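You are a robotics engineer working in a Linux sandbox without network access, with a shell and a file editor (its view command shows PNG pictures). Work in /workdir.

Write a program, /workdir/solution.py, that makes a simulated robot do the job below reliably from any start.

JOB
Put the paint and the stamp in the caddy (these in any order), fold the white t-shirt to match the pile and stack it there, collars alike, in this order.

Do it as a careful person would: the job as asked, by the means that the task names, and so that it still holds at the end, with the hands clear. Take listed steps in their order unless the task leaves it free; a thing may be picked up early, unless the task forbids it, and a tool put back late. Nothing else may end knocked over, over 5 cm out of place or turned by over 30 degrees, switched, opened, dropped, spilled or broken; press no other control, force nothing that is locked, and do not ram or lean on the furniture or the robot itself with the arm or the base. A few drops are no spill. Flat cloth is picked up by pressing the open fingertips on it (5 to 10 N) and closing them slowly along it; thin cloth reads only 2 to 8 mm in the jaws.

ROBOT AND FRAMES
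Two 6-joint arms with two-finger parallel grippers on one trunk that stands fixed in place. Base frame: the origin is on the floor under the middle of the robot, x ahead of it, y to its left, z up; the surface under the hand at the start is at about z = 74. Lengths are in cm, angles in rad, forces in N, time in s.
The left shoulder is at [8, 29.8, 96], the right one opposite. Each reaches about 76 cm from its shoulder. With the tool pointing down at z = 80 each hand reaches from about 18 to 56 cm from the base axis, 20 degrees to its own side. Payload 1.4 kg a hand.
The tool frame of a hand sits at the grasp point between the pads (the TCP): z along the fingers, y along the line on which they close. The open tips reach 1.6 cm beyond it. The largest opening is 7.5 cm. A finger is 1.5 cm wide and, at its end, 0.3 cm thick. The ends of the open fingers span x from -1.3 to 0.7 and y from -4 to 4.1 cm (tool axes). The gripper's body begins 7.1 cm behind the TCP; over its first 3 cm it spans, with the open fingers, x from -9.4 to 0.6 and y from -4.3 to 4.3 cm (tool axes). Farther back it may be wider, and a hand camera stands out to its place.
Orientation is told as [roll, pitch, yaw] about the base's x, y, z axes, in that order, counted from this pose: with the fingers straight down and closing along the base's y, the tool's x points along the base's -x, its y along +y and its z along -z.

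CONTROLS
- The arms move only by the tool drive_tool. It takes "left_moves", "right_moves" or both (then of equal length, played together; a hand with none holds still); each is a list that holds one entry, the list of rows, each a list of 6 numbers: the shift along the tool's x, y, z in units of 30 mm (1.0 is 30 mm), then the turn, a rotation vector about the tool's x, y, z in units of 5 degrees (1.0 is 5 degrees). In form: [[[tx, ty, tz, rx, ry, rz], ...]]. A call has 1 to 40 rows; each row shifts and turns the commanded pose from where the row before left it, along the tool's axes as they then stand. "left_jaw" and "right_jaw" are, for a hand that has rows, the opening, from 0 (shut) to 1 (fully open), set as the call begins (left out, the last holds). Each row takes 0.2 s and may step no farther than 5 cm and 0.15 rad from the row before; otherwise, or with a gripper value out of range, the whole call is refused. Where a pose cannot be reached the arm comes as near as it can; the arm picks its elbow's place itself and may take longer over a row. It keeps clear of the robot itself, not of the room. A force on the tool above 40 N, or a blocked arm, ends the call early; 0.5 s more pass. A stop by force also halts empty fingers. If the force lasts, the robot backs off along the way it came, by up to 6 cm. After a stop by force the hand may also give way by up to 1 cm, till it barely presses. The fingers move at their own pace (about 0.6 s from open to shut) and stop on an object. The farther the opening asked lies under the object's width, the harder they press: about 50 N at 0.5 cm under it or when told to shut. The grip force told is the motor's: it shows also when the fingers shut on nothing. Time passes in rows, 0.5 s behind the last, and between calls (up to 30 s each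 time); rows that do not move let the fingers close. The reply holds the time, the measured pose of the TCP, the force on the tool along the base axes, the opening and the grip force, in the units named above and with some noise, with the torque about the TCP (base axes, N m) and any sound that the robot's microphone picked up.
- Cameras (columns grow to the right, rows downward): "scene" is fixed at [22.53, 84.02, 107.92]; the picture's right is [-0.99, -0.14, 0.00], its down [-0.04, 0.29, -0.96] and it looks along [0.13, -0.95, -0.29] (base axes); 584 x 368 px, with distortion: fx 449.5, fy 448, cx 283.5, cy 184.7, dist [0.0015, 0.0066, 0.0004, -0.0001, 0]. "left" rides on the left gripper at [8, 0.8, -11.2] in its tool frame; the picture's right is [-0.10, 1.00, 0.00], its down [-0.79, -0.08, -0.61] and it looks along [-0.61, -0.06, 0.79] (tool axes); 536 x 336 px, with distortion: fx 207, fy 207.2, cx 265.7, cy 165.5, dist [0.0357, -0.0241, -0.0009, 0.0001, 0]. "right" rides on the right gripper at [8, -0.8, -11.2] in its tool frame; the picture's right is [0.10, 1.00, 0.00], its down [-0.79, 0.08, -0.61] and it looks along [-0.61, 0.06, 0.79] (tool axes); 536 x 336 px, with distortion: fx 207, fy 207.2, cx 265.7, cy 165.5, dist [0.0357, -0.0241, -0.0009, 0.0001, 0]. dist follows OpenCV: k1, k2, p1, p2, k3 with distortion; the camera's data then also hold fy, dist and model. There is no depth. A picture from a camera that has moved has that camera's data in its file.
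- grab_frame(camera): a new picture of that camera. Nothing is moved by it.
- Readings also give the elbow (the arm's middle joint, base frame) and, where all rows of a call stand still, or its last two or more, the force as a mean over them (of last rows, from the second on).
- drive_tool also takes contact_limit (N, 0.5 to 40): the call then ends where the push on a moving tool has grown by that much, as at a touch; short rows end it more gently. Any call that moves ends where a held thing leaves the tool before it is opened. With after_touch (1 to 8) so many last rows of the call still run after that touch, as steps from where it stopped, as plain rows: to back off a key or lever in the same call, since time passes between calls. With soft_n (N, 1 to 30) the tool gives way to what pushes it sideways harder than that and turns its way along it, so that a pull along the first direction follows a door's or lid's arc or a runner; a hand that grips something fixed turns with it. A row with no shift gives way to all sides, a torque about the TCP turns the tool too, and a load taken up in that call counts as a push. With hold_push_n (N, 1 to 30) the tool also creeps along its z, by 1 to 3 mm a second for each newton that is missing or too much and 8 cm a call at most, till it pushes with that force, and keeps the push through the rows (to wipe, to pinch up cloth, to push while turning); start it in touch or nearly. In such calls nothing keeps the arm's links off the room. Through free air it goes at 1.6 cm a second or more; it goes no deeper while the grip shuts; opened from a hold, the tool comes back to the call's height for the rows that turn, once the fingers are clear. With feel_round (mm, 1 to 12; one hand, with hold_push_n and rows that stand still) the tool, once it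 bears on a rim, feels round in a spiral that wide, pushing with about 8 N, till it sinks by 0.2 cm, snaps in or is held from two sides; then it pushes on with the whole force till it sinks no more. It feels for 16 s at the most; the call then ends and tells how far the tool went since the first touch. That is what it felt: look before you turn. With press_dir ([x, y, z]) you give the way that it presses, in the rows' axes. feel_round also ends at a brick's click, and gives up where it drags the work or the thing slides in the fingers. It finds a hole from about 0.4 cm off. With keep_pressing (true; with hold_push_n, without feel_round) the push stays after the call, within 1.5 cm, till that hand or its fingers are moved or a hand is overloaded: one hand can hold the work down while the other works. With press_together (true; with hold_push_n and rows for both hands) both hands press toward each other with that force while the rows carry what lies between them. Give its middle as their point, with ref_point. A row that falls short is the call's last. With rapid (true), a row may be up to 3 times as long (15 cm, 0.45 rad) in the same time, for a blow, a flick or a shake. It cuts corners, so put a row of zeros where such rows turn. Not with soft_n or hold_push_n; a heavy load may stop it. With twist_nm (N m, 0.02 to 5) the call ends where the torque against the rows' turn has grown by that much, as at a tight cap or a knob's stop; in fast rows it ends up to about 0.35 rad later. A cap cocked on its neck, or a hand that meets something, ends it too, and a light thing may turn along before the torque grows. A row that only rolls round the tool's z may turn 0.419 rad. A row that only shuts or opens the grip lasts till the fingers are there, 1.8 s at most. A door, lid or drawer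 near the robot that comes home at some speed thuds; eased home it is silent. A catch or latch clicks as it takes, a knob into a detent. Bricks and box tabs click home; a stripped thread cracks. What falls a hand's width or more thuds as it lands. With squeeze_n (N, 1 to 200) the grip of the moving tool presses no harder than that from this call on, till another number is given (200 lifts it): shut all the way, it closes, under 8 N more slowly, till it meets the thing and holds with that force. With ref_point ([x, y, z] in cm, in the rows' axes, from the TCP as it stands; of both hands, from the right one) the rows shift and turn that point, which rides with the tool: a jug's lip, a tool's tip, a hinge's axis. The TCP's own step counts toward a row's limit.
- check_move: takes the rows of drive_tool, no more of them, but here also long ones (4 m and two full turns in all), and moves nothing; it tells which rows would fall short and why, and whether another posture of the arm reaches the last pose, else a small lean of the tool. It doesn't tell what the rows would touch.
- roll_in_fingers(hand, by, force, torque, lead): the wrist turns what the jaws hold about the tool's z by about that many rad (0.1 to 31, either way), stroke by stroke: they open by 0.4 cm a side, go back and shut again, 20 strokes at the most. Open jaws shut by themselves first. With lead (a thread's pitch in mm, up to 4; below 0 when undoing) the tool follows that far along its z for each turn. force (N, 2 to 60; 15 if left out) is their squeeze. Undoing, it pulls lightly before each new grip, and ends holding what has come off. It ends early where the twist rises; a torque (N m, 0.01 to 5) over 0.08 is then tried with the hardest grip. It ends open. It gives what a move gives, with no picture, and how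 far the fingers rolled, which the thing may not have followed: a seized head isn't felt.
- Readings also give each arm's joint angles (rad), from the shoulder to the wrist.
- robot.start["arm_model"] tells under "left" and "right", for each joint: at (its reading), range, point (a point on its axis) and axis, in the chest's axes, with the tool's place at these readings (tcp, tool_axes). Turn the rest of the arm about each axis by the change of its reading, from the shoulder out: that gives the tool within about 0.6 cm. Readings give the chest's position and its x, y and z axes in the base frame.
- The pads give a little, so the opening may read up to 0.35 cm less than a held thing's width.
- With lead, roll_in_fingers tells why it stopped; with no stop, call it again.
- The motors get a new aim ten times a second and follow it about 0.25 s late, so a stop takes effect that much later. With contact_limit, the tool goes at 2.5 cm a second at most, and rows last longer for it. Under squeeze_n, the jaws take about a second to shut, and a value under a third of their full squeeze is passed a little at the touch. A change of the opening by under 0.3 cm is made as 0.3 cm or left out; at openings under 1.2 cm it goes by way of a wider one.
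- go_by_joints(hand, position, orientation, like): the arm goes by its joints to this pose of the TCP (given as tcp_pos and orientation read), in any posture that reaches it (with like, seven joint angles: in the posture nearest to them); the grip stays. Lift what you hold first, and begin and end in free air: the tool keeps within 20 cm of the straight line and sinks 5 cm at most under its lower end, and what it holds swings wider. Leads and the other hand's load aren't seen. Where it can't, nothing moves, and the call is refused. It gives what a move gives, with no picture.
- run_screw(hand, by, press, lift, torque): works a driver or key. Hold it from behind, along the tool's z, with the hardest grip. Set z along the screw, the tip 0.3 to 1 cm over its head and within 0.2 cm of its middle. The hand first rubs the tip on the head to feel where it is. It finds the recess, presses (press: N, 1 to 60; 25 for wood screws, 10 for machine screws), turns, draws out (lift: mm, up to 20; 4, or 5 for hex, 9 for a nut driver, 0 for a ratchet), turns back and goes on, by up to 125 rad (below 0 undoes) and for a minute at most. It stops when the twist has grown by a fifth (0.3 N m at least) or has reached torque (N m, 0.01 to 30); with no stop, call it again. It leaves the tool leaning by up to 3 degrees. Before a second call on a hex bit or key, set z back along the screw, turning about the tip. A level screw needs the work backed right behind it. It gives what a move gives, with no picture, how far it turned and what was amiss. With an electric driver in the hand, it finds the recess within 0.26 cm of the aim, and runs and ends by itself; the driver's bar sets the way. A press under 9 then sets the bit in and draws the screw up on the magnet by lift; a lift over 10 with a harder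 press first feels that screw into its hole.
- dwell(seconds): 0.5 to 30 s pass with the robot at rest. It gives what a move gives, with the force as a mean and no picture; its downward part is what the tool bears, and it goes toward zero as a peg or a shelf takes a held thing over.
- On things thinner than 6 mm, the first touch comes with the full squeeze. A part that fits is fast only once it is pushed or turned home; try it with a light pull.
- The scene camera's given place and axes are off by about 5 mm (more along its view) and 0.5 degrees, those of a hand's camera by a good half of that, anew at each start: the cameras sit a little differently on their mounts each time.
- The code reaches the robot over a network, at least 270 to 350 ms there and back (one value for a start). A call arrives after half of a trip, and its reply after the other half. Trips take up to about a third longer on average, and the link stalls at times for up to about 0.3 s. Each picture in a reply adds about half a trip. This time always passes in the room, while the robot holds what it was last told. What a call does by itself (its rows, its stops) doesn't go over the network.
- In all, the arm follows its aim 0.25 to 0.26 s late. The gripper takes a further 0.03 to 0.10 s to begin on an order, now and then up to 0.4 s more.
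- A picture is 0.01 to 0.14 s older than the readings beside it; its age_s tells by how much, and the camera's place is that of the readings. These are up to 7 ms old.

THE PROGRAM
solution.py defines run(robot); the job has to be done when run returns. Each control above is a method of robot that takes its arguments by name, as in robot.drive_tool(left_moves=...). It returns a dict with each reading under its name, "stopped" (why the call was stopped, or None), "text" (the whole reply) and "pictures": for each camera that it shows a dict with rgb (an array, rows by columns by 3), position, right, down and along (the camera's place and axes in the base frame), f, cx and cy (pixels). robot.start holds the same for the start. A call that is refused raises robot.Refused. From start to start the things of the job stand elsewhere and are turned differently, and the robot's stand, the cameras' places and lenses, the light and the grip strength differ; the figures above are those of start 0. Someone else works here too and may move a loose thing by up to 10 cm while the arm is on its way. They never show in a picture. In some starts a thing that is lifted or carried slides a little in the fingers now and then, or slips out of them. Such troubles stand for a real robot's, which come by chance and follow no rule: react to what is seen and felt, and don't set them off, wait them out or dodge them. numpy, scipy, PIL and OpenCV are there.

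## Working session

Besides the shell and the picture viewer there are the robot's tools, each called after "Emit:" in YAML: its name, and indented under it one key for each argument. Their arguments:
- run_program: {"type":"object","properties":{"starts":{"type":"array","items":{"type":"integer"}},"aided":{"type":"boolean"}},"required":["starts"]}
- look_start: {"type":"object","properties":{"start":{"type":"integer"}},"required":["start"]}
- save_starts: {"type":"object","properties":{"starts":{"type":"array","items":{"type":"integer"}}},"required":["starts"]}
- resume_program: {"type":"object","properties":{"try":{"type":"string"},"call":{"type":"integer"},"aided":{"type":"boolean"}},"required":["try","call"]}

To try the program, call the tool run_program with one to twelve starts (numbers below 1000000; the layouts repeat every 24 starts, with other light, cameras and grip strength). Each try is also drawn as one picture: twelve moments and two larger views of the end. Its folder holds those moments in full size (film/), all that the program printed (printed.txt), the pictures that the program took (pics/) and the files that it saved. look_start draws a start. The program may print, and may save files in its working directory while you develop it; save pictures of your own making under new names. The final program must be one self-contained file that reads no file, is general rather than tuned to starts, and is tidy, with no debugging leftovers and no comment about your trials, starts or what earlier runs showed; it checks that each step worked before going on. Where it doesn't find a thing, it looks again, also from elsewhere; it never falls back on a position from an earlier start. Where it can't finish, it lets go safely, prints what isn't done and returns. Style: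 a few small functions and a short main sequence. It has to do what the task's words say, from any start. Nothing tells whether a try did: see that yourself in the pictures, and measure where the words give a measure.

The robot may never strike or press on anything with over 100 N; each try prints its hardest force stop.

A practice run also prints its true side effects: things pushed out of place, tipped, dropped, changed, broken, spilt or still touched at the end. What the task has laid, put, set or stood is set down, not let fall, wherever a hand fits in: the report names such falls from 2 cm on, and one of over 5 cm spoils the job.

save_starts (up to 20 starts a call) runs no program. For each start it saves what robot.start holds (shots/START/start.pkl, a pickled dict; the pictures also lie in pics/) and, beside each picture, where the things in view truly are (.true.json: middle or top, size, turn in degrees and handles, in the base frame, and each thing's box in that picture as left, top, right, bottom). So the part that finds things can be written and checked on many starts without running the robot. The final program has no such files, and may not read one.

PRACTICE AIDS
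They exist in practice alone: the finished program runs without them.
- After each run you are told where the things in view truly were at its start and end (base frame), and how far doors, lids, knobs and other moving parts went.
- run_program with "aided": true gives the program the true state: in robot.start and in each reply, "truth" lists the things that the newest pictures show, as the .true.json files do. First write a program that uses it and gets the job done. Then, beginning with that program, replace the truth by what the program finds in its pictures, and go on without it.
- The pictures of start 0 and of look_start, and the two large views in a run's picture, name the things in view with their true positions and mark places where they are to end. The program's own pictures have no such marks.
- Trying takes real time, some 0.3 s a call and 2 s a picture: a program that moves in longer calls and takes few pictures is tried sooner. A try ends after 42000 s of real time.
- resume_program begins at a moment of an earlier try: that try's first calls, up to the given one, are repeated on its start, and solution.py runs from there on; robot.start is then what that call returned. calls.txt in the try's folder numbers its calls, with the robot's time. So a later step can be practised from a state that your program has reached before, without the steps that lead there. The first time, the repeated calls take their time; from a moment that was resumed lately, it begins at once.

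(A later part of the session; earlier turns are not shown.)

```bash
cd /workdir/dev; cat p1_geom.py p2_vision.py p3_rig.py
```

```text
"""Put the paint and the stamp in the caddy, then fold the white t-shirt and stack it on the pile.

Lengths are in cm.  "World" poses lie in a frame that is calibrated on the grain of the table;
"read" poses are those that the robot reports and is steered by.
"""
from contextlib import contextmanager, suppress
from itertools import permutations, product

import cv2
import numpy as np
from scipy import ndimage
from scipy.optimize import least_squares, minimize
from scipy.spatial import cKDTree
from scipy.spatial.distance import cdist
from scipy.spatial.transform import Rotation

HANDS = ("left", "right")
TABLE = 74.0
UP = np.array([0.0, 0.0, 1.0])


class Failed(Exception):
    """A step that could not be done."""


class Missed(Exception):
    """A go at something that went wrong and may be repeated."""


# ---------------------------------------------------------------- geometry and the arms

BASE = {"left": np.array([6.0, 30.0, 96.0]), "right": np.array([6.0, -30.0, 96.0])}
UPPER, FORE, WRIST, KINK = 26.4, 25.22, 7.39, 0.2403
TOOL = np.array([4.39, 0.0, 16.65])
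DOWN = np.diag([-1.0, 1.0, -1.0])
TIP = 1.6


def other(hand):
    return HANDS[hand == "left"]


def unit(v):
    return np.asarray(v, float) / (np.linalg.norm(v) + 1e-12)


def way(angle):
    return np.array([np.cos(angle), np.sin(angle)])


def heading(v):
    return float(np.arctan2(v[1], v[0]))


def perp(v):
    return np.array([-v[1], v[0]])


def wrap(angle):
    return (angle + np.pi) % (2 * np.pi) - np.pi


def at(xy, height):
    return np.array([xy[0], xy[1], TABLE + height])


def turn(vector):
    return cv2.Rodrigues(np.asarray(vector, float))[0]


class Site:
    """A frame on the table, or an array of them."""

    def __init__(self, origin, angle):
        self.origin, self.angle = np.asarray(origin, float), angle
        self.ahead = np.stack([np.cos(angle), np.sin(angle)], -1)
        self.aside = self.ahead[..., ::-1] * [-1, 1]

    def __call__(self, ahead, aside):
        return self.origin + ahead * self.ahead + aside * self.aside

    def local(self, xy):
        return np.stack([(xy - self.origin) @ self.ahead, (xy - self.origin) @ self.aside], -1)

    def ends(self, ahead, half):
        """Places for both hands on a line across it: the left one `half` to the side, the right one opposite."""
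        return {"left": self(ahead, half), "right": self(ahead, -half)}


def azimuth(hand, p):
    p = np.asarray(p)
    return np.arctan2(p[..., 1] - BASE[hand][1], p[..., 0] - BASE[hand][0])


def attitude(yaw, tilt=0.0, toward=None):
    """Tool axes: fingers down and turned by yaw, their tips swung by tilt toward a heading."""
    axis = -perp(way(yaw if toward is None else toward))
    return turn(np.r_[axis, 0] * tilt) @ turn(UP * yaw) @ DOWN


def joints(hand, p, R):
    """The joint angles of a pose, and how far inside their ranges they lie."""
    w = p - R @ TOOL - BASE[hand]
    swing = heading(w)
    M = turn(-UP * swing) @ R
    side, pitch = np.arcsin(np.clip(M[1, 2], -1, 1)), np.arctan2(M[0, 2], -M[2, 2])
    r, h = np.hypot(w[0], w[1]) - 2 - WRIST * np.sin(pitch), w[2] + WRIST * np.cos(pitch)
    span = np.hypot(r, h)
    bend = np.arccos(np.clip((span ** 2 - UPPER ** 2 - FORE ** 2) / (2 * UPPER * FORE), -1, 1))
    lift = np.arctan2(r, h) - np.arctan2(FORE * np.sin(bend), UPPER + FORE * np.cos(bend))
    nod = np.pi - pitch - lift - bend - KINK
    roll = heading(np.array([-np.cos(pitch), 0, -np.sin(pitch)]) @ M)
    room = min((UPPER + FORE - span) / 12, lift + 1.536, 2.059 - lift, 2.6 - bend,
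               1.536 - abs(nod), 1.536 - abs(side), 2.059 - abs(roll))
    return np.array([swing, lift, bend, nod, side, roll]), room


def chain(hand, q):
    """Shoulder, elbow, wrist, hand and TCP of an arm, and the tool's axes."""
    swing, lift, bend, nod, side, roll = q
    pitch = np.pi - nod - lift - bend - KINK
    steps = [(2, np.pi / 2), (UPPER, lift), (FORE, lift + bend), (WRIST, np.pi - pitch)]
    Z = turn(UP * swing)
    points = BASE[hand] + np.cumsum([[n * np.sin(a), 0, n * np.cos(a)] for n, a in steps], 0) @ Z.T
    R = Z @ turn([0, -pitch, 0]) @ turn([side, 0, 0]) @ turn([0, 0, roll]) @ DOWN
    return np.vstack([points, points[-1] + R @ TOOL]), R


# Expected sizes of an arm's errors: joint offsets, sag, shift of its base, camera mount.
ERROR_SIZE = np.array([.015, .01, .01, .06, .06, .06] + [.015, .015, .015, .01] + [2.5, 2.5, 1.]
                      + [.005] * 3 + [.25] * 3)


def corrected(hand, pose, error, q=None):
    """Where a read pose truly lies, given the arm's errors."""
    q = joints(hand, *pose)[0] if q is None else q
    fore, pitch = np.sin(q[1] + q[2]), np.sin(q[1] + q[2] + q[3] + KINK)
    sag = error[6:10] * [np.sin(q[1]) + 0.6 * fore, fore, pitch, np.sin(q[5])]
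    (read, read_axes), (true, true_axes) = chain(hand, q), chain(hand, q + error[:6] + np.r_[0, sag, 0])
    return pose[0] + true[-1] - read[-1] + error[10:13], true_axes @ read_axes.T @ pose[1]


# ---------------------------------------------------------------- pictures

class View:
    """A picture of a hand camera, with the readings of both arms when it was taken."""

    def __init__(self, rig, hand, picture):
        self.rig, self.hand, self.lens = rig, hand, picture
        self.read = {h: rig.read(h) for h in HANDS}
        self.opening = rig.opening(hand)
        axes = np.column_stack([picture[k] for k in ("right", "down", "along")])
        p, R = self.read[hand]
        self.mount = R.T @ (picture["position"] - p), R.T @ axes
        self.q = joints(hand, p, R)[0]
        rgb = np.asarray(picture["rgb"], np.float32) + 4
        self.shade = np.log(rgb.mean(2))
        self.rgb = cv2.GaussianBlur(rgb, (0, 0), 0.8)
        self.clear = self.unhidden()
        self.known_hues = None

    def camera(self, error=None):
        error = self.rig.error[self.hand] if error is None else error
        p, R = corrected(self.hand, self.read[self.hand], error, self.q)
        return p + R @ (self.mount[0] + error[16:]), R @ turn(error[13:16]) @ self.mount[1]

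    def pixels(self, points, camera=None, kind=np.float32):
        """Columns and rows at which points appear; far outside the picture if they don't."""
        p, R = camera or self.camera()
        c = (points - p) @ R
        x, y = (c[..., i] / np.maximum(c[..., 2], 1e-3) for i in (0, 1))
        k1, k2, p1, p2, k3 = self.lens["dist"]
        r2 = np.minimum(x * x + y * y, 3.0)
        bulge = 1 + r2 * (k1 + r2 * (k2 + r2 * k3))
        u = self.lens["f"] * (x * bulge + 2 * p1 * x * y + p2 * (r2 + 2 * x * x)) + self.lens["cx"]
        v = self.lens["fy"] * (y * bulge + 2 * p2 * x * y + p1 * (r2 + 2 * y * y)) + self.lens["cy"]
        return [np.clip(np.where(c[..., 2] > 0.5, w, -999), -999, 1999).astype(kind) for w in (u, v)]

    def unhidden(self):
        """The pixels that show neither this hand's gripper, nor either arm, nor their shelf."""
        clear = np.ones(self.shade.shape, np.uint8)
        half = self.opening / 2
        solids = [[(x, s * (half + y), z) for x, y, z in
                   [(1, -.3, 2), (-1.6, -.3, 2), (1, .7, 2), (-1.6, .7, 2), (1.2, -.3, -7.5), (1.2, 3.6, -6.4),
                    (-9.6, -.3, -6.4), (-9.6, 3.6, -6.4)]] for s in (-1, 1)]
        solids.append([(x, y, z) for x in (1.2, -9.6) for y in (-5.4, 5.4) for z in (-6.6, -14)])
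        for solid in solids:
            outline = np.column_stack(self.pixels(np.array(solid), self.mount))
            cv2.fillConvexPoly(clear, cv2.convexHull(outline.astype(np.int32)), 0)
        camera = self.camera()
        shelf = np.stack(np.meshgrid(np.linspace(-10, 16.3, 14), np.linspace(-44, 44, 45), [79.5, 86]), -1)
        outline = np.column_stack(self.pixels(shelf.reshape(-1, 3), camera))
        outline = outline[(np.abs(outline - [268, 168]) < [480, 400]).all(1)]
        if len(outline) > 2:
            cv2.fillConvexPoly(clear, cv2.convexHull(outline.astype(np.int32)), 0)
        for hand in HANDS:
            links, R = chain(hand, joints(hand, *self.read[hand])[0])
            links = np.vstack([BASE[hand] - 10 * UP, links[:-1], links[-1] - R @ [3, 0, 4]])
            links = links[:3] if hand == self.hand else links
            for ball in np.linspace(links[:-1], links[1:], 8).reshape(-1, 3):
                depth = (ball - camera[0]) @ camera[1][:, 2]
                if depth > 7:
                    u, v = self.pixels(ball, camera)
                    stretch = np.linalg.norm(ball - camera[0]) / depth
                    cv2.circle(clear, (int(u), int(v)), int(6.5 * self.lens["f"] * min(stretch, 2) / depth), 0, -1)
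        return cv2.erode(clear, np.ones((7, 7), np.uint8), borderValue=0)

    def hues(self, cast=None):
        """Log red/green, log blue/green and log brightness, all counted from the table's."""
        if cast is None and self.known_hues is not None:
            return self.known_hues
        red, green, blue = np.log(self.rgb).transpose(2, 0, 1)
        hues = np.dstack([red - green, blue - green, np.log(self.rgb.max(2))])
        hues[..., :2] -= self.rig.cast[self.hand] if cast is None else cast
        table = hues[(np.abs(hues[..., :2]).max(-1) < 0.06) & (hues[..., 2] > 4.3), 2]
        hues[..., 2] -= np.median(table) if len(table) > 2000 else 5.2
        self.known_hues = hues if cast is None else None
        return hues

    def sample(self, image, points, camera=None):
        return cv2.remap(image.astype(np.float32), *self.pixels(points, camera), cv2.INTER_LINEAR)


def bare(hues):
    red, blue, light = np.moveaxis(hues, -1, 0)
    return (red > -0.13) & (red < 0.3) & (abs(blue - 0.33 * red) < 0.075) & (light > -1.2)


def white(hues):
    red, blue, light = np.moveaxis(hues, -1, 0)
    return (red < -0.17) & (red > -0.55) & (abs(blue + 0.09) < 0.12) & (light > -1.1)


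def yellow(hues):
    red, blue, light = np.moveaxis(hues, -1, 0)
    return (blue < -0.45) & (red < -0.28 - 0.2 * blue) & (light > -1.6)


def teal(hues):
    red, blue, light = np.moveaxis(hues, -1, 0)
    return (red < -0.75) & (blue > -0.1) & (light > -1.8)


def scarlet(hues):
    red, blue, light = np.moveaxis(hues, -1, 0)
    return (red > 0.5) & (blue < 0.55) & (light > -0.7)


def wooden(hues):
    red, blue, light = np.moveaxis(hues, -1, 0)
    return (blue < -0.24) & (red > -0.28 - 0.2 * blue) & (red < 0.45) & (light > -1.1)


def colour_cast(views):
    """The table's hue in a camera: the reddest of the commonest hues."""
    hues = np.vstack([v.hues(cast=0.0)[(v.clear > 0) & (v.rgb.max(2) > 66)] for v in views])
    edges = np.arange(-0.8, 1.2, 0.02)
    count = ndimage.gaussian_filter(np.histogram2d(hues[:, 0], hues[:, 1], (edges, edges))[0], 1)
    peaks = np.argwhere((count == ndimage.maximum_filter(count, 7)) & (count > 0.15 * count.max()))
    return edges[peaks[np.argmax(peaks.sum(1))]] + 0.01


class Grid:
    """A raster on the table: rows run along x, columns along y."""

    def __init__(self, low, high, cell):
        self.low, self.cell = np.asarray(low, float), cell
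        axes = [np.arange(a, b, cell) for a, b in zip(low, high)]
        self.xy = np.stack(np.meshgrid(*axes, indexing="ij"), -1)

    def points(self, height=0.0):
        return np.dstack([self.xy, np.full(self.xy.shape[:2], TABLE + height)])

    def place(self, index):
        return self.low + np.asarray(index) * self.cell

    def value(self, image, xy):
        index = np.moveaxis((np.asarray(xy, float) - self.low) / self.cell, -1, 0)
        flat = ndimage.map_coordinates(image.astype(np.float32), index.reshape(2, -1), order=1)
        return flat.reshape(index.shape[1:])

    def disc(self, radius):
        size = 2 * int(round(radius / self.cell)) + 1
        return cv2.getStructuringElement(cv2.MORPH_ELLIPSE, (size, size))

    def opened(self, mask, radius):
        return cv2.morphologyEx(mask.astype(np.uint8), cv2.MORPH_OPEN, self.disc(radius)) > 0

    def closed(self, mask, radius):
        return cv2.morphologyEx(mask.astype(np.uint8), cv2.MORPH_CLOSE, self.disc(radius)) > 0

    def distance(self, mask):
        """Distance to the outline of a mask: negative inside it."""
        return (ndimage.distance_transform_edt(~mask) - ndimage.distance_transform_edt(mask)) * self.cell


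def largest(mask):
    labels, count = ndimage.label(mask)
    return labels == 1 + np.argmax(np.bincount(labels.ravel())[1:]) if count else mask


def from_above(views, grid, height):
    """The hues on a level plane, each from the view that shows it best, and how well (0: not at all)."""
    points = grid.points(height)
    best, hues = np.zeros(points.shape[:2], np.float32), np.zeros(points.shape, np.float32)
    for view in views:
        camera = view.camera()
        ray = points - camera[0]
        worth = (view.sample(view.clear, points, camera) > 0.99) * ray[..., 2] ** 2 / (ray ** 2).sum(-1) ** 1.5
        seen = view.sample(view.hues(), points, camera)
        better = (worth > best) & (seen[..., 2] > -1.8)
        hues[better], best[better] = seen[better], worth[better]
    return hues, best


def printed(grid, hues, cloth):
    """The places well inside a piece of cloth whose hue isn't the cloth's own."""
    inner = grid.distance(cloth) < -1.3
    plain = np.median(hues[inner], 0) if inner.any() else np.zeros(3)
    return grid.xy[inner & (np.linalg.norm((hues - plain)[..., :2], axis=-1) > 0.25) & (hues[..., 2] > -1.1)]


# ---------------------------------------------------------------- calibration on the table's grain

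def grain(view, grid):
    """The table's fine grain as a view shows it from above, and where it does."""
    points, camera = grid.points(), view.camera()
    usable = cv2.erode((bare(view.hues()) & (view.clear > 0)).astype(np.uint8), np.ones((5, 5), np.uint8))
    steep = np.linalg.norm(points - camera[0], axis=-1) < 2.2 * (camera[0][2] - TABLE)
    mask = ((view.sample(usable, points, camera) > 0.99) & steep).astype(np.float32)

    def mean(image, sigma):
        return cv2.GaussianBlur(image * mask, (0, 0), sigma) / (cv2.GaussianBlur(mask, (0, 0), sigma) + 1e-3)

    shade = view.sample(view.shade, points, camera)
    fine = cv2.GaussianBlur((shade - mean(shade, 3)) * mask, (0, 0), 0.7)
    return fine / (np.sqrt(mean(fine ** 2, 6)) + 1e-3) * mask, cv2.blur(mask, (25, 25))


def matches(first, second, search):
    """Raster places of patches of grain in one view, and where they lie in another."""
    (a, a_cover), (b, b_cover), half = first, second, 12
    found = []
    for i, j in np.argwhere((a_cover[::16, ::16] > 0.95) & (b_cover[::16, ::16] > 0.7)) * 16:
        reach = half + search
        if min(i, j, a.shape[0] - 1 - i, a.shape[1] - 1 - j) < reach:
            continue
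        fit = cv2.matchTemplate(b[i - reach:i + reach + 1, j - reach:j + reach + 1],
                                a[i - half:i + half + 1, j - half:j + half + 1], cv2.TM_CCORR)
        r, c = np.unravel_index(np.argmax(fit), fit.shape)
        if 0 < min(r, c) and max(r, c) < 2 * search and fit[r, c] > 0.3 * (2 * half + 1) ** 2:
            peak = [(up - down) / (2 * (2 * fit[r, c] - up - down))
                    for down, up in (fit[[r - 1, r + 1], c], fit[r, [c - 1, c + 1]])]
            found.append([i, j, i + r - search + peak[0], j + c - search + peak[1]])
    found = np.array(found).reshape(-1, 4)
    if len(found) < 9:
        return found[:0]
    agreed = cv2.findHomography(found[:, :2], found[:, 2:], cv2.RANSAC, 1.2)[1].ravel() > 0
    return found[agreed] if agreed.sum() >= 9 else found[:0]


def calibrate(rig, views, search):
    """Fit the errors of both arms so that all views agree on the grain; return what is left over."""
    grid = Grid((-5, -90), (95, 70), 0.25)
    grains, cameras = [grain(v, grid) for v in views], [v.camera() for v in views]
    pairs, rays = [], []
    for i in range(len(views)):
        for j in range(i):
            found = matches(grains[i], grains[j], int(search / grid.cell))
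            for match in found[::max(1, len(found) // 12)]:
                pairs.append((i, j))
                rays.append([(at(grid.place(index), 0) - cameras[k][0]) @ cameras[k][1]
                             for k, index in ((i, match[:2]), (j, match[2:]))])
    pairs, rays = np.array(pairs).reshape(-1, 2), np.array(rays)
    sides = np.array([HANDS.index(v.hand) for v in views])
    if len(pairs) < 100 or np.count_nonzero(sides[pairs[:, 0]] != sides[pairs[:, 1]]) < 20:
        return np.inf

    def misfit(x):
        errors = dict(zip(HANDS, x.reshape(2, -1) * ERROR_SIZE))
        p, R = map(np.array, zip(*[v.camera(errors[v.hand]) for v in views]))
        d = np.einsum("nkij,nkj->nki", R[pairs], rays)
        spots = p[pairs][..., :2] + d[..., :2] * ((TABLE - p[pairs][..., 2]) / d[..., 2])[..., None]
        rest = [corrected(h, (BASE[h] + [35, 0, -12], DOWN), errors[h])[0] - BASE[h] - [35, 0, -12] for h in HANDS]
        return np.r_[(spots[:, 0] - spots[:, 1]).ravel() / 0.5, x, np.ravel(rest) / 0.5]

    x = np.concatenate([rig.error[h] / ERROR_SIZE for h in HANDS])
    fit = least_squares(misfit, x, loss="soft_l1", max_nfev=15)
    rig.error = dict(zip(HANDS, fit.x.reshape(2, -1) * ERROR_SIZE))
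    return 0.5 * np.median(np.linalg.norm(fit.fun[:2 * len(pairs)].reshape(-1, 2), axis=1))


# ---------------------------------------------------------------- moving

# Balls (x, y, z, radius) that cover the parts of an arm, each in the axes of its part.
LINKS = [np.linspace([0, 0, 6, 5.2], [0, 0, 28, 5.2], 5),
         np.vstack([np.linspace([-7.5, 0, 2.5, 4.6], [0.8, 0, 24, 4.0], 7)]
                   + [np.linspace([-4.8, y, 1.2, 2.7], [-2.1, y / 4, 11.3, 2.7], 4) for y in (-8, 8)]),
         np.array([(0, -1.1, 1, 4), (0, 1.1, 1, 4), (-6.3, 0, 5, 3.4), (-6.7, 0, 7.8, 3.4)])]
PALM = np.array([(-4.4, 0, z, 3.1) for z in (-19.6, -15.5, -11.5)] + [(8.4, 0, -12, 1.8), (4, 0, -12.5, 1.3)]
                + [(x, y, -6.9, 1.5) for x in (-8.2, -1.6) for y in (-5.1, -1.7, 1.7, 5.1)])
FINGER = np.array([(-0.2, 0.3, 1.2, 0.9), (-1.8, 0.4, -1.2, 1.3), (-4.5, 0.8, -3.3, 1.3), (-7.8, 1.2, -5.2, 1.2),
                   (-0.4, 1.4, -4.6, 1.4)])


def arm_balls(hand, pose, opening):
    """The balls of an arm at a pose: those of its links, of its palm, and last those of its fingers."""
    q = joints(hand, *pose)[0]
    finger = FINGER + [0, opening / 2, 0, 0]
    frames = [turn(UP * q[0]) @ turn([0, angle, 0]) for angle in (q[1], q[1] + q[2], q[1:4].sum() + KINK)] + [pose[1]]
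    parts = LINKS + [np.vstack([PALM, finger, finger * [1, -1, 1, 1]])]
    return np.vstack([np.column_stack([origin + balls[:, :3] @ axes.T, balls[:, 3]])
                      for origin, axes, balls in zip([*chain(hand, q)[0][:3], pose[0]], frames, parts)])


class Rig:
    """The robot, steered by world poses: pairs of a TCP and the tool's axes."""

    def __init__(self, robot):
        self.robot, self.now = robot, robot.start
        self.error = {h: np.zeros(len(ERROR_SIZE)) for h in HANDS}
        self.cast = {h: np.zeros(2) for h in HANDS}
        self.aim = {h: self.read(h) for h in HANDS}
        self.table, self.shirt, self.things, self.obstacles = None, None, {}, {}
        self.mounts = {h: View(self, h, robot.start["pictures"][h]).mount[0] for h in HANDS}

    def note(self, thing):
        self.things[thing.kind], self.obstacles[thing.kind.name] = thing, thing.posts()
        return thing

    @contextmanager
    def ignoring(self, *names):
        """Leave some obstacles out of account for a while."""
        hidden = {name: self.obstacles.pop(name) for name in names if name in self.obstacles}
        try:
            yield
        finally:
            self.obstacles = hidden | self.obstacles

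    def read(self, hand):
        R = Rotation.from_euler("xyz", self.now[hand + "_orientation"]).as_matrix() @ DOWN
        return np.array(self.now[hand + "_tcp_pos"], float), R

    def pose(self, hand):
        return corrected(hand, self.read(hand), self.error[hand])

    def opening(self, hand):
        return self.now[hand + "_opening"]

    def as_read(self, hand, pose):
        p, R = pose
        for _ in range(3):
            q, Q = corrected(hand, (p, R), self.error[hand])
            p, R = p + pose[0] - q, pose[1] @ Q.T @ R
        return p, R

    def stance(self, hand, pose, opening):
        """The arm's balls at a pose, and its room: above zero where it's clear of its shelf, the table and the things."""
        p, R = corrected(hand, pose, self.error[hand])
        read = 2 * pose[0] - p, pose[1] @ R.T @ pose[1]
        room, balls = joints(hand, *read)[1], arm_balls(hand, read, opening)
        lower = balls[len(LINKS[0]):]
        gaps = np.linalg.norm(np.maximum(np.abs(lower[:, :3]) - [16.6, 43.7, 87], 0), axis=1)
        xy, height = (lower[:, :2] + pose[0][:2] - read[0][:2]), lower[:, 2] + pose[0][2] - read[0][2] - TABLE
        gaps = np.minimum(gaps, np.where((lower[:, :3] - read[0]) @ read[1][:, 2] < -4, height - 0.5, np.inf))
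        for posts in self.obstacles.values():
            aside = np.maximum(cdist(xy, posts[:, :2]) - posts[:, 2], 0)
            gaps = np.minimum(gaps, np.hypot(aside, np.maximum(height[:, None] - posts[:, 3], 0)).min(1) - 0.5)
        return min(room, (gaps - lower[:, 3] - 0.5).min() / 10), balls

    def room(self, hand, pose, opening=4.5):
        return self.stance(hand, pose, opening)[0]

    def look(self, hand):
        """A picture, taken again if the arm had not yet come to rest."""
        for _ in range(3):
            view = View(self, hand, self.robot.grab_frame(camera=hand)["pictures"][hand])
            if np.linalg.norm(view.mount[0] - self.mounts[hand]) < 0.1:
                break
            self.now = self.robot.dwell(seconds=0.5)
        return view

    def drive(self, paths, jaws=None, pressing=False, **options):
        """Play lists of read poses, one row for each; tell whether they ran to their end."""
        count = max(map(len, paths.values()))
        options.update({h + "_jaw": float(np.clip(width / 7.5, 0, 1)) for h, width in (jaws or {}).items()})
        for first in range(0, count, 40):
            for hand, path in paths.items():
                rows = []
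                for k in range(first, min(first + 40, count)):
                    (p, R), (q, Q) = self.aim[hand], path[min(k, len(path) - 1)]
                    spin = Rotation.from_matrix(R.T @ Q).as_rotvec(degrees=True)
                    rows.append(np.r_[R.T @ (q - p) / 3, spin / 5].tolist())
                    self.aim[hand] = q, Q
                options[hand + "_moves"] = [rows]
            self.now = self.robot.drive_tool(**options)
            whole = not self.now["stopped"] and "out of reach" not in self.now["text"]
            for hand in paths:
                if not whole or "hold_push_n" in options:
                    self.aim[hand] = self.read(hand)
                elif not pressing:
                    self.aim[hand] = between(self.aim[hand], self.read(hand), 0.4)
            if not whole:
                return False
        return True

    def move(self, goals, step=3.0, swing=0.12, hold=0, **options):
        """Take hands in step through their lists of world poses, along straight lines."""
        legs = {h: [self.aim[h]] + [self.as_read(h, pose) for pose in poses] for h, poses in goals.items()}
        paths = {h: [] for h in goals}
        for k in range(min(map(len, legs.values())) - 1):
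            rows = max(rows_for(leg[k], leg[k + 1], step, swing) for leg in legs.values())
            for hand, leg in legs.items():
                paths[hand] += [between(leg[k], leg[k + 1], (i + 1) / rows) for i in range(rows)]
        return self.drive({h: path + path[-1:] * hold for h, path in paths.items()}, **options)

    def travel(self, goals, height=13.0, **options):
        """Take empty hands to world poses by their joints, over whatever stands on the table."""
        paths = {}
        for hand, goal in goals.items():
            stops = [self.aim[hand], self.as_read(hand, goal)]
            for end, where in ((stops[0], 1), (stops[-1], -1)):
                if end[0][2] < TABLE + height and np.linalg.norm((stops[0][0] - stops[-1][0])[:2]) > 3:
                    stops.insert(where, raised(hand, end, TABLE + height))
            paths[hand] = sum((by_joints(hand, a, b) for a, b in zip(stops, stops[1:])), [])
        if len(paths) == 2:
            orders = [paths] + [{h: paths[h], other(h): [self.aim[other(h)]] * len(paths[h]) + paths[other(h)]} for h in HANDS]
            paths = min(orders, key=crowding)
        return self.drive(paths, **options)

    def settle(self, goals, within=0.25):
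        """Make up for what friction holds the hands back by."""
        for _ in range(2):
            off = {h: [goal] for h, goal in goals.items() if np.linalg.norm(self.pose(h)[0] - goal[0]) > within}
            if not off:
                return
            self.aim.update({h: self.read(h) for h in off})
            self.move(off)

    def grip(self, jaws, rows=3, **options):
        return self.drive({h: [self.aim[h]] * rows for h in jaws}, jaws, pressing=True, **options)


def gaps_between(left, right):
    """The gap between the two arms, for each set of balls of the left one and each of the right."""
    left, right = np.array(left), np.array(right)
    spans = cdist(left[..., :3].reshape(-1, 3), right[..., :3].reshape(-1, 3)).reshape(left.shape[:2] + right.shape[:2])
    return (spans - left[0, :, 3, None, None] - right[0, :, 3]).min((1, 3))


def apart(poses, opening=7.5):
    return gaps_between(*[[arm_balls(h, poses[h], opening)] for h in HANDS])[0, 0]


def crowding(paths):
    """By how much, summed over the rows of two paths, the arms come nearer to each other than is comfortable."""
    return sum(max(0, 7 - apart({h: path[min(k, len(path) - 1)] for h, path in paths.items()})) ** 2
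               for k in range(max(map(len, paths.values()))))


def choose(rig, options, opening):
    """From each hand's list of (cost, pose): the poses that are best together, and the least room they leave."""
    rooms, costs, balls, poses = [], [], [], []
    for hand in sorted(options):
        found = [(*rig.stance(hand, pose, opening), cost, pose) for cost, pose in options[hand]]
        found = sorted(found, key=lambda o: o[2] - min(o[0], 0.1))[:50]
        for column, values in zip((rooms, balls, costs, poses), zip(*found)):
            column.append(values)
    rooms, costs = list(np.meshgrid(*rooms, indexing="ij")), np.meshgrid(*costs, indexing="ij")
    if len(options) == 2:
        rooms.append((gaps_between(*balls) - 1) / 35)
    worth = np.minimum(rooms, 0.1).sum(0) + 3 * np.minimum(rooms, 0.02).sum(0) - np.sum(costs, 0)
    best = np.unravel_index(np.argmax(worth), worth.shape)
    return {h: found[k] for h, found, k in zip(sorted(options), poses, best)}, np.min(rooms, 0)[best]


def between(a, b, share):
    spin = Rotation.from_matrix(a[1].T @ b[1]).as_rotvec()
    return a[0] + share * (b[0] - a[0]), a[1] @ turn(share * spin)


def rows_for(a, b, step, swing):
    angle = Rotation.from_matrix(a[1].T @ b[1]).magnitude()
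    return max(1, int(np.ceil(max(np.linalg.norm(b[0] - a[0]) / step, angle / swing))))


def raised(hand, pose, z):
    """A pose straight above another, leaning outward as far as the arm needs for it."""
    p = np.array([*pose[0][:2], z])
    axis = np.r_[-perp(way(azimuth(hand, p))), 0]
    poses = [(p, turn(axis * lean) @ pose[1]) for lean in np.arange(0, 0.9, 0.05)]
    return next((pose for pose in poses if joints(hand, *pose)[1] > 0.03), poses[-1])


def by_joints(hand, a, b):
    """Rows from one pose to another along which the joints turn evenly."""
    qa, qb = joints(hand, *a)[0], joints(hand, *b)[0]
    if rows_for(a, b, 20, 0.5) == 1:
        rows = rows_for(a, b, 4, 0.14)
        return [between(a, b, (i + 1) / rows) for i in range(rows)]
    for rows in range(rows_for(a, b, 4.5, 0.14), 200):
        path = [a] + [(p[-1], R) for p, R in (chain(hand, q) for q in np.linspace(qa, qb, rows + 1)[1:-1])] + [b]
        path = [(np.array([*p[:2], max(p[2], min(a[0][2], b[0][2]))]), R) for p, R in path]
        if all(rows_for(s, t, 4.8, 0.145) == 1 for s, t in zip(path, path[1:])):
            return path[1:]
    raise Failed("no way for the arm")


def outlook(hand, swing, radius, height, yaw=0.0, tilt=0.0):
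    """A pose given round an arm's base, in degrees that count toward the robot's middle."""
    swing, yaw = np.radians([swing, swing + yaw]) * (1 if hand == "right" else -1)
    return at(BASE[hand][:2] + radius * way(swing), height), attitude(yaw, np.radians(tilt), swing)


def vantage(rig, hand, xy, distance=32.0, twist=0.0):
    """The pose from which a hand's camera looks most steeply down on a place, or None."""
    bearing = azimuth(hand, xy)
    for tilt in np.arange(-0.3, 1.0, 0.08):
        for share in (1.0, 0.85):
            R = attitude(bearing + twist, tilt, bearing)
            p = at(xy, 0) - R @ (distance * share * np.array([-0.29, 0, 0.96]) + [8, 0, -11.2])
            if p[2] > TABLE + 12.5 and rig.room(hand, (p, R), 7.5) > 0.09:
                return p, R
    return None


def nearer(xy):
    return "left" if xy[1] > 0 else "right"


def parked(hand):
    return outlook(hand, -10 if hand == "left" else -35, 24, 26)
```

```bash
cd /workdir/dev; cat p4_survey.py p5_things.py p6_stow.py
```

```text
# ---------------------------------------------------------------- the first look round

TOUR = [(-10, 30, 27, 0, 0), (5, 44, 19, -55, 3), (20, 57, 17, 0, 30), (30, 45, 15, 65, 5),
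        (35, 30, 27, 0, 0), (52, 50, 15, -30, 12), (55, 36, 25, -65, 0), (45, 33, 16, 20, -15)]
WIDE_TOUR = [(-30, 43, 20, 50, 2), (-45, 30, 27, 0, 0), (-80, 34, 25, 0, 0)]


def tour(rig):
    """Pictures of the whole table, from both hands."""
    views = []
    rig.travel({h: parked(h) for h in HANDS}, jaws={h: 7.5 for h in HANDS})
    for hand in HANDS:
        for stop in TOUR[::-1] + WIDE_TOUR if hand == "right" else TOUR:
            rig.travel({hand: outlook(hand, *stop)})
            views.append(rig.look(hand))
        rig.travel({hand: parked(hand)})
    return views


def survey(rig):
    """Look the table over and calibrate both arms on these pictures."""
    for widest in (5.5, 8.0, 11.0):
        views = tour(rig)
        rig.cast = {h: colour_cast([v for v in views if v.hand == h]) for h in HANDS}
        calibrate(rig, views, widest)
        if calibrate(rig, views, 2.5) < 0.6:
            return views
    raise Failed("the arms could not be calibrated")


# ---------------------------------------------------------------- finding the rigid things

def rounded_box(half_length, half_width, corner, height):
    arcs = np.arange(0.1, 6.3, np.pi / 12)
    outline = np.sign(way(arcs).T) * [half_length - corner, half_width - corner] + corner * way(arcs).T
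    return np.column_stack([outline, np.full(len(arcs), height)])


def turned_shape(*rings):
    return np.vstack([rounded_box(radius, radius, radius, height) for radius, height in rings])


class Kind:
    """What a thing looks like: its colour, the hull of its coloured parts, its half width and height."""

    def __init__(self, name, colour, hull, radius, height, loose=False):
        self.name, self.colour, self.hull = name, colour, hull
        self.radius, self.height, self.loose = radius, height, loose


PAINT = Kind("paint", scarlet, turned_shape((1.5, 0), (1.5, 5.2), (1.1, 5.8)), 1.5, 9.4, loose=True)
STAMP = Kind("stamp", wooden, turned_shape((1.9, 0), (1.9, 1.3), (1.4, 5), (0.8, 6.1)), 1.9, 6.2, loose=True)
CADDY = Kind("caddy", teal, np.vstack([rounded_box(6.3, 4.05, 1, 0), rounded_box(6.5, 4.25, 1, 3.5)]), 4.25, 3.5)
PILE = Kind("pile", yellow, np.array([(a, side * b, height) for side in (1, -1) for height in (0.6, 3.6)
                                      for a, b in ((-10.5, 7.5), (-9.3, 8.5), (7.8, 8.5), (10.8, 4.8))]), 9.5, 4.2)
STACK = Kind("pile", lambda hues: yellow(hues) | white(hues), np.vstack([PILE.hull, rounded_box(10.8, 9.5, 2, 5.8)]), 9.5, 8.0)


class Thing:
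    """A rigid thing where it was seen: the middle of its footprint and the heading of its long side."""

    def __init__(self, kind, place, lying=False):
        self.kind, self.xy, self.yaw, self.lying = kind, np.array(place[:2]), place[2], lying
        self.site = Site(self.xy, self.yaw)
        self.misfit = np.inf

    def hull(self):
        points = self.kind.hull
        if self.lying:
            points = (points - 3.1 * UP) @ turn([0, -np.pi / 2, 0]) + self.kind.radius * UP
        return points @ turn(-UP * self.yaw) + at(self.xy, 0)

    def near(self, goal, distance, angle):
        return np.linalg.norm(self.xy - goal.xy) < distance and abs(wrap(self.yaw - goal.yaw)) < angle

    def posts(self):
        """Upright cylinders (x, y, radius, height) that stand for it as an obstacle."""
        kind = self.kind
        if not kind.loose:
            length, width = np.abs(kind.hull[:, :2]).max(0) - 2
            posts = [(a, b, 2.1, kind.height) for a in np.linspace(-length, length, 5) for b in (-width, 0, width)]
        elif self.lying:
            posts = [(a, 0, kind.radius if a < 2 else 0.8, 2 * kind.radius) for a in (-1.4, 1.4, kind.height - 3.9)]
        else:
            posts = [(0, 0, kind.radius, kind.height)]
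        return np.array([(*self.site(a, b), r, h) for a, b, r, h in posts])


def coloured(view, kind):
    """The pixels that may show a kind: the print on the pile and the stamp's red rubber don't count."""
    hues = view.hues()
    mask = kind.colour(hues) * view.clear
    if kind.loose:
        mask = mask * (cv2.blur(1.0 * yellow(hues), (25, 25)) < 0.2)
    if kind is PAINT:
        labels = cv2.connectedComponents(mask)[1]
        rims = cv2.dilate(labels.astype(np.uint16), np.ones((9, 9))) * (labels == 0)
        wood, rim = (np.bincount(rims.ravel(), w.ravel(), labels.max() + 1) for w in (wooden(hues), rims > 0))
        mask = mask * (wood < 0.25 * rim + 1)[labels]
    return mask


def likely_place(views, kind, table):
    """Where most views show the colour of a kind, with little of it round about."""
    grid, height, votes, count = table.grid, min(0.6 * kind.height, 4.5), 0.0, 0.3
    for view in views:
        eye = view.camera()[0]
        behind = eye[:2] + (grid.xy - eye[:2]) * (eye[2] - TABLE) / (eye[2] - TABLE - height)
        on_table = grid.value(table.inside, behind) > 0.5
        votes = votes + on_table * view.sample(coloured(view, kind), grid.points(height))
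        count = count + on_table * view.sample(view.clear, grid.points(height))
    near, round_about = (cv2.GaussianBlur(votes / count, (0, 0), k * kind.radius / grid.cell) for k in (0.6, 2.5))
    score = near - round_about
    return grid.place(np.unravel_index(np.argmax(score), score.shape)) if score.max() > 0.08 else None


def tangents(view, kind, xy):
    """Directions in the picture and how far the thing near xy reaches along them, where its edge is in sight."""
    hues, mask = view.hues(), coloured(view, kind)
    reach = 4.5 if kind.loose else kind.radius
    near = np.column_stack(view.pixels(turned_shape((reach, 0), (reach, min(kind.height, 6))) + at(xy, 0)))
    if np.abs(near).max() >= 999:
        return None
    region = cv2.fillConvexPoly(np.zeros_like(mask), cv2.convexHull(near.astype(np.int32)), 1) > 0
    labels = cv2.connectedComponents(mask)[1]
    within = np.bincount(labels[region], minlength=labels.max() + 1) * (np.arange(labels.max() + 1) > 0)
    keep = (within > max(6, 0.02 * within.max())) & (within > (0.5 if kind.loose else 0) * np.bincount(labels.ravel()))
    pixels = np.argwhere(keep[labels])[:, ::-1]
    if not len(pixels):
        return None
    hidden = (view.clear == 0) | (hues[..., 2] < -1.9) | (white(hues) & (kind is PILE))
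    hidden = cv2.dilate(hidden.astype(np.uint8), np.ones((7, 7))) > 0
    corners = cv2.convexHull(pixels.astype(np.int32))[:, 0]
    directions = way(np.arange(24) * np.pi / 12).T
    ends = corners[np.argmax(corners @ directions.T, 0)]
    seen = ~hidden[ends[:, 1], ends[:, 0]]
    return (directions[seen], (ends * directions).sum(1)[seen] + 0.5) if seen.sum() >= 5 else None


def pile_print(views, xy):
    """The middle of the print on the pile's top shirt, which lies toward the end without the collar; or None."""
    grid = Grid(xy - 20, xy + 20, 0.25)
    hues, seen = from_above(views, grid, PILE.height)
    spots = printed(grid, hues, largest(grid.closed(yellow(hues) & (seen > 0), 2)) & (seen > 0) & ~white(hues))
    return spots.mean(0) if len(spots) * grid.cell ** 2 > 4 else None


def find(views, kind, table, expected=None):
    """The place at which a kind's hull fits its outline in the views best; None if it isn't in sight."""
    xy = expected.xy if expected else likely_place(views, kind, table)
    sights = [(v, v.camera(), tangents(v, kind, xy)) for v in views] if xy is not None else []
    sights = [s for s in sights if s[2] is not None]
    if not sights:
        return None

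    def misfit(place, lying):
        hull = Thing(kind, place, lying).hull()
        gaps = [((np.column_stack(view.pixels(hull, camera, float)) @ directions.T).max(0) - ends) / 207
                * min(np.linalg.norm(hull[0] - camera[0]), 30) for view, camera, (directions, ends) in sights]
        return np.concatenate(gaps + [0.02 * (place[:2] - xy)])

    starts = [(0.0, False)] + [(yaw, kind.loose) for yaw in np.arange(1, 9) * np.pi / 4]
    mark = pile_print(views, xy) if kind is PILE and not expected else None
    found = []
    for yaw, lying in [(expected.yaw, False)] if expected else starts:
        fit = least_squares(misfit, [*xy, yaw], args=(lying,), loss="soft_l1", f_scale=0.2, max_nfev=25, ftol=1e-3)
        thing = Thing(kind, fit.x, lying)
        thing.misfit = np.mean(np.minimum(np.abs(fit.fun), 1.5)) + 0.08 * lying
        if kind is PILE and not expected and (mark is None or thing.site.local(mark)[0] > -1):
            thing.misfit += 1
        found.append(thing)
    return min(found, key=lambda thing: thing.misfit)


class Table:
    """The table top as far as it was seen: how far inside its edge each place lies."""

    def __init__(self, views):
        self.grid = Grid((-15, -90), (90, 65), 0.5)
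        hues, seen = from_above(views, self.grid, 0)
        cells = np.argwhere(largest(self.grid.opened(bare(hues) & (seen > 0), 1.5)))
        top = cv2.fillConvexPoly(np.zeros(seen.shape, np.uint8), cv2.convexHull(cells[:, ::-1].astype(np.int32)), 1)
        self.inside = -self.grid.distance(np.pad(top[1:-1, 1:-1], 1) > 0)


# ---------------------------------------------------------------- the paint and the stamp

def look_at(rig, xy, twists=(-0.6, 0.6)):
    """Pictures of a place from above, taken by the nearer hand."""
    hand, views = nearer(xy), []
    for twist in twists:
        pose = vantage(rig, hand, xy, twist=twist)
        if pose is not None:
            rig.travel({hand: pose, other(hand): parked(other(hand))}, jaws={hand: 7.5})
            views.append(rig.look(hand))
    return views


def locate(rig, kind, near=None):
    """Look for a thing near a place, then all over the table, and note it as an obstacle."""
    for attempt in range(4):
        if near is None:
            thing = find(tour(rig), kind, rig.table)
        else:
            thing = find(look_at(rig, near, (-0.6, 0.6) if attempt % 2 == 0 else (-1.3, 0, 1.3)), kind, rig.table)
            if thing and thing.misfit < 0.6 and np.linalg.norm(thing.xy - near) < (5 if attempt < 2 else 15):
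                return rig.note(thing)
        near = thing.xy if thing else None
    raise Failed(f"the {kind.name} was not found")


def take_stock(rig):
    """Calibrate the arms and find what is on the table."""
    views = survey(rig)
    rig.table = Table(views)
    for kind in (CADDY, STAMP, PAINT, PILE):
        thing = find(views, kind, rig.table)
        if thing and thing.misfit < 0.6 and kind is not PILE:
            rig.note(thing)
        else:
            locate(rig, kind, thing and thing.xy)
    heap = largest_white(rig, views)
    rig.shirt, rig.obstacles["shirt"] = heap.mean(0), np.array([(*xy, 1.5, 6) for xy in heap[::20]])


def margin_in(caddy, thing):
    """How far a thing stays from the caddy's walls, on their inside."""
    posts = thing.posts()
    return ([6.0, 3.8] - np.abs(caddy.site.local(posts[:, :2])) - posts[:, 2:3]).min()


def berth(caddy, thing, stowed):
    """The thing as it is to end in the caddy: clear of the walls and of what is there, the low stamp at the near end."""
    def worth(goal):
        gaps = [np.linalg.norm(a[:2] - b[:2]) - a[2] - b[2] for a in goal.posts() for t in stowed for b in t.posts()]
        return min([margin_in(caddy, goal), 1.2] + [0.5 * gap for gap in gaps]) + 0.02 * (goal.xy - caddy.xy) @ end

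    base = BASE[nearer(caddy.xy)][:2]
    end = caddy.site.ahead * np.sign(caddy.site.ahead @ (base - caddy.xy if thing.kind is STAMP else caddy.xy - base))
    yaw = caddy.yaw + np.pi * (np.cos(caddy.yaw - thing.yaw) < 0)
    spots = [caddy.xy + a * way(yaw) + b * perp(way(yaw)) for a in np.arange(-3.6, 3.7, 0.3) for b in np.arange(-1.5, 1.6, 0.5)]
    return max((Thing(thing.kind, [*xy, yaw], thing.lying) for xy in spots), key=worth)


def holds_for(rig, thing, goal):
    """The hand, and its poses at the thing and at its goal, that leave the most room."""
    height = thing.kind.radius + 0.3 if thing.lying else 4.7
    plans = []
    for hand in HANDS:
        for tilt in np.arange(0, 0.85, 0.14):
            def worth(xy, yaw):
                poses = [(at(xy, height + lift), attitude(yaw, tilt)) for lift in (0.4, 7)]
                return min(0.15, *[rig.room(hand, pose, 5.5) for pose in poses]) - 0.02 * abs(wrap(yaw - azimuth(hand, xy)))

            if thing.lying:
                yaws = max([(thing.yaw + k, goal.yaw + k) for k in (0, np.pi)],
                           key=lambda pair: min(worth(thing.xy, pair[0]), worth(goal.xy, pair[1])))
            else:
                yaws = [max(azimuth(hand, t.xy) + np.arange(-1.5, 1.6, 0.5), key=lambda yaw: worth(t.xy, yaw))
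                        for t in (thing, goal)]
            room = min(worth(thing.xy, yaws[0]), worth(goal.xy, yaws[1]))
            plans.append((room - 0.05 * tilt, hand, height, tilt, yaws))
    return max(plans, key=lambda plan: plan[0])[1:]


def carry(rig, hand, thing, goal, height, tilt, yaws):
    """Take a held thing to above its goal, no higher than what stands in the way asks for."""
    posts = np.vstack(list(rig.obstacles.values()))
    ends = [wrap(yaw - azimuth(hand, t.xy)) + azimuth(hand, t.xy) for yaw, t in zip(yaws, (thing, goal))]
    poses = []
    for share in np.linspace(0, 1, 2 + int(np.linalg.norm(goal.xy - thing.xy) / 3)):
        xy, R = thing.xy + share * (goal.xy - thing.xy), attitude(ends[0] + share * (ends[1] - ends[0]), tilt)
        near = np.linalg.norm(posts[:, :2] - xy, axis=1) - posts[:, 2] < 10
        poses.append((at(xy, height + 1.8 + posts[near, 3].max(initial=0)), R))
    return rig.move({hand: poses}, step=3.5)


def pick_up(rig, hand, thing, height, R):
    """Look once more from just above a thing and take it; false if it has moved or isn't held."""
    rig.travel({hand: (at(thing.xy, 13), R), other(hand): parked(other(hand))}, jaws={hand: 7.5})
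    seen = find([rig.look(hand)], thing.kind, rig.table)
    if not seen or np.linalg.norm(seen.xy - thing.xy) > 2 or seen.misfit > 0.6:
        return False
    xy = (thing.xy + seen.xy) / 2
    grasp = at(xy, height), R
    if not rig.move({hand: [(at(xy, 13), R), grasp]}, step=2, jaws={hand: 6.2}):
        return False
    rig.settle({hand: grasp}, 0.4)
    rig.grip({hand: 0}, rows=6, squeeze_n=16)
    return 1.6 < rig.opening(hand) < 4.3


def gone(view, caddy):
    """Whether a picture shows bare table where the caddy should stand."""
    points = np.array([[at(caddy.site(a, b), 2) for a in np.linspace(-5.5, 5.5, 12) for b in np.linspace(-3.3, 3.3, 8)]])
    in_sight = view.sample(view.clear, points) > 0.99
    return (in_sight & bare(view.sample(view.hues(), points))).sum() > 0.12 * in_sight.sum() + 2


def set_down(rig, hand, xy, height, R):
    """Lower a held thing till it stands; false if it lands on something higher."""
    rig.settle({hand: (at(xy, rig.pose(hand)[0][2] - TABLE), R)}, 0.3)
    rig.move({hand: [(at(xy, height + 1.5), R)]}, step=1.5)
    rig.move({hand: [(at(xy, height - 0.1), R)]}, step=0.6, pressing=True)
    return rig.pose(hand)[0][2] < TABLE + height + 2


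def put_in_caddy(rig, thing, caddy, stowed):
    """One go at taking a thing to the caddy; if it can't be set down in it, it goes back to where it stood."""
    goal = berth(caddy, thing, stowed)
    with rig.ignoring(thing.kind.name, "caddy"):
        hand, height, tilt, yaws = holds_for(rig, thing, goal)
    with rig.ignoring(thing.kind.name):
        held = pick_up(rig, hand, thing, height, attitude(yaws[0], tilt))
        width = rig.opening(hand)
        if held:
            arrived = carry(rig, hand, thing, goal, height, tilt, yaws) and not gone(rig.look(hand), caddy)
            if rig.opening(hand) > 1.4 and not (arrived and set_down(rig, hand, goal.xy, height, attitude(yaws[1], tilt))):
                carry(rig, hand, Thing(thing.kind, [*rig.pose(hand)[0][:2], 0]), thing, height, tilt, yaws[::-1])
                set_down(rig, hand, thing.xy, height - 0.4, attitude(yaws[0], tilt))
    rig.grip({hand: min(width + 1.6, 7.5)}, squeeze_n=200)
    p, R = rig.pose(hand)
    rig.move({hand: [(at(p, 13.5), R)]}, step=2.5)
    return p[:2]


def stow(rig):
    """Put the stamp and the paint in the caddy, and see that they are in it."""
    for _ in range(10):
        caddy = rig.things[CADDY]
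        stowed = [rig.things[k] for k in (STAMP, PAINT) if margin_in(caddy, rig.things[k]) > -1.5]
        waiting = [rig.things[k] for k in (STAMP, PAINT) if rig.things[k] not in stowed]
        if not waiting:
            return
        locate(rig, waiting[0].kind, put_in_caddy(rig, waiting[0], caddy, stowed))
        locate(rig, CADDY, caddy.xy)
    raise Failed("the paint and the stamp are not both in the caddy")
```

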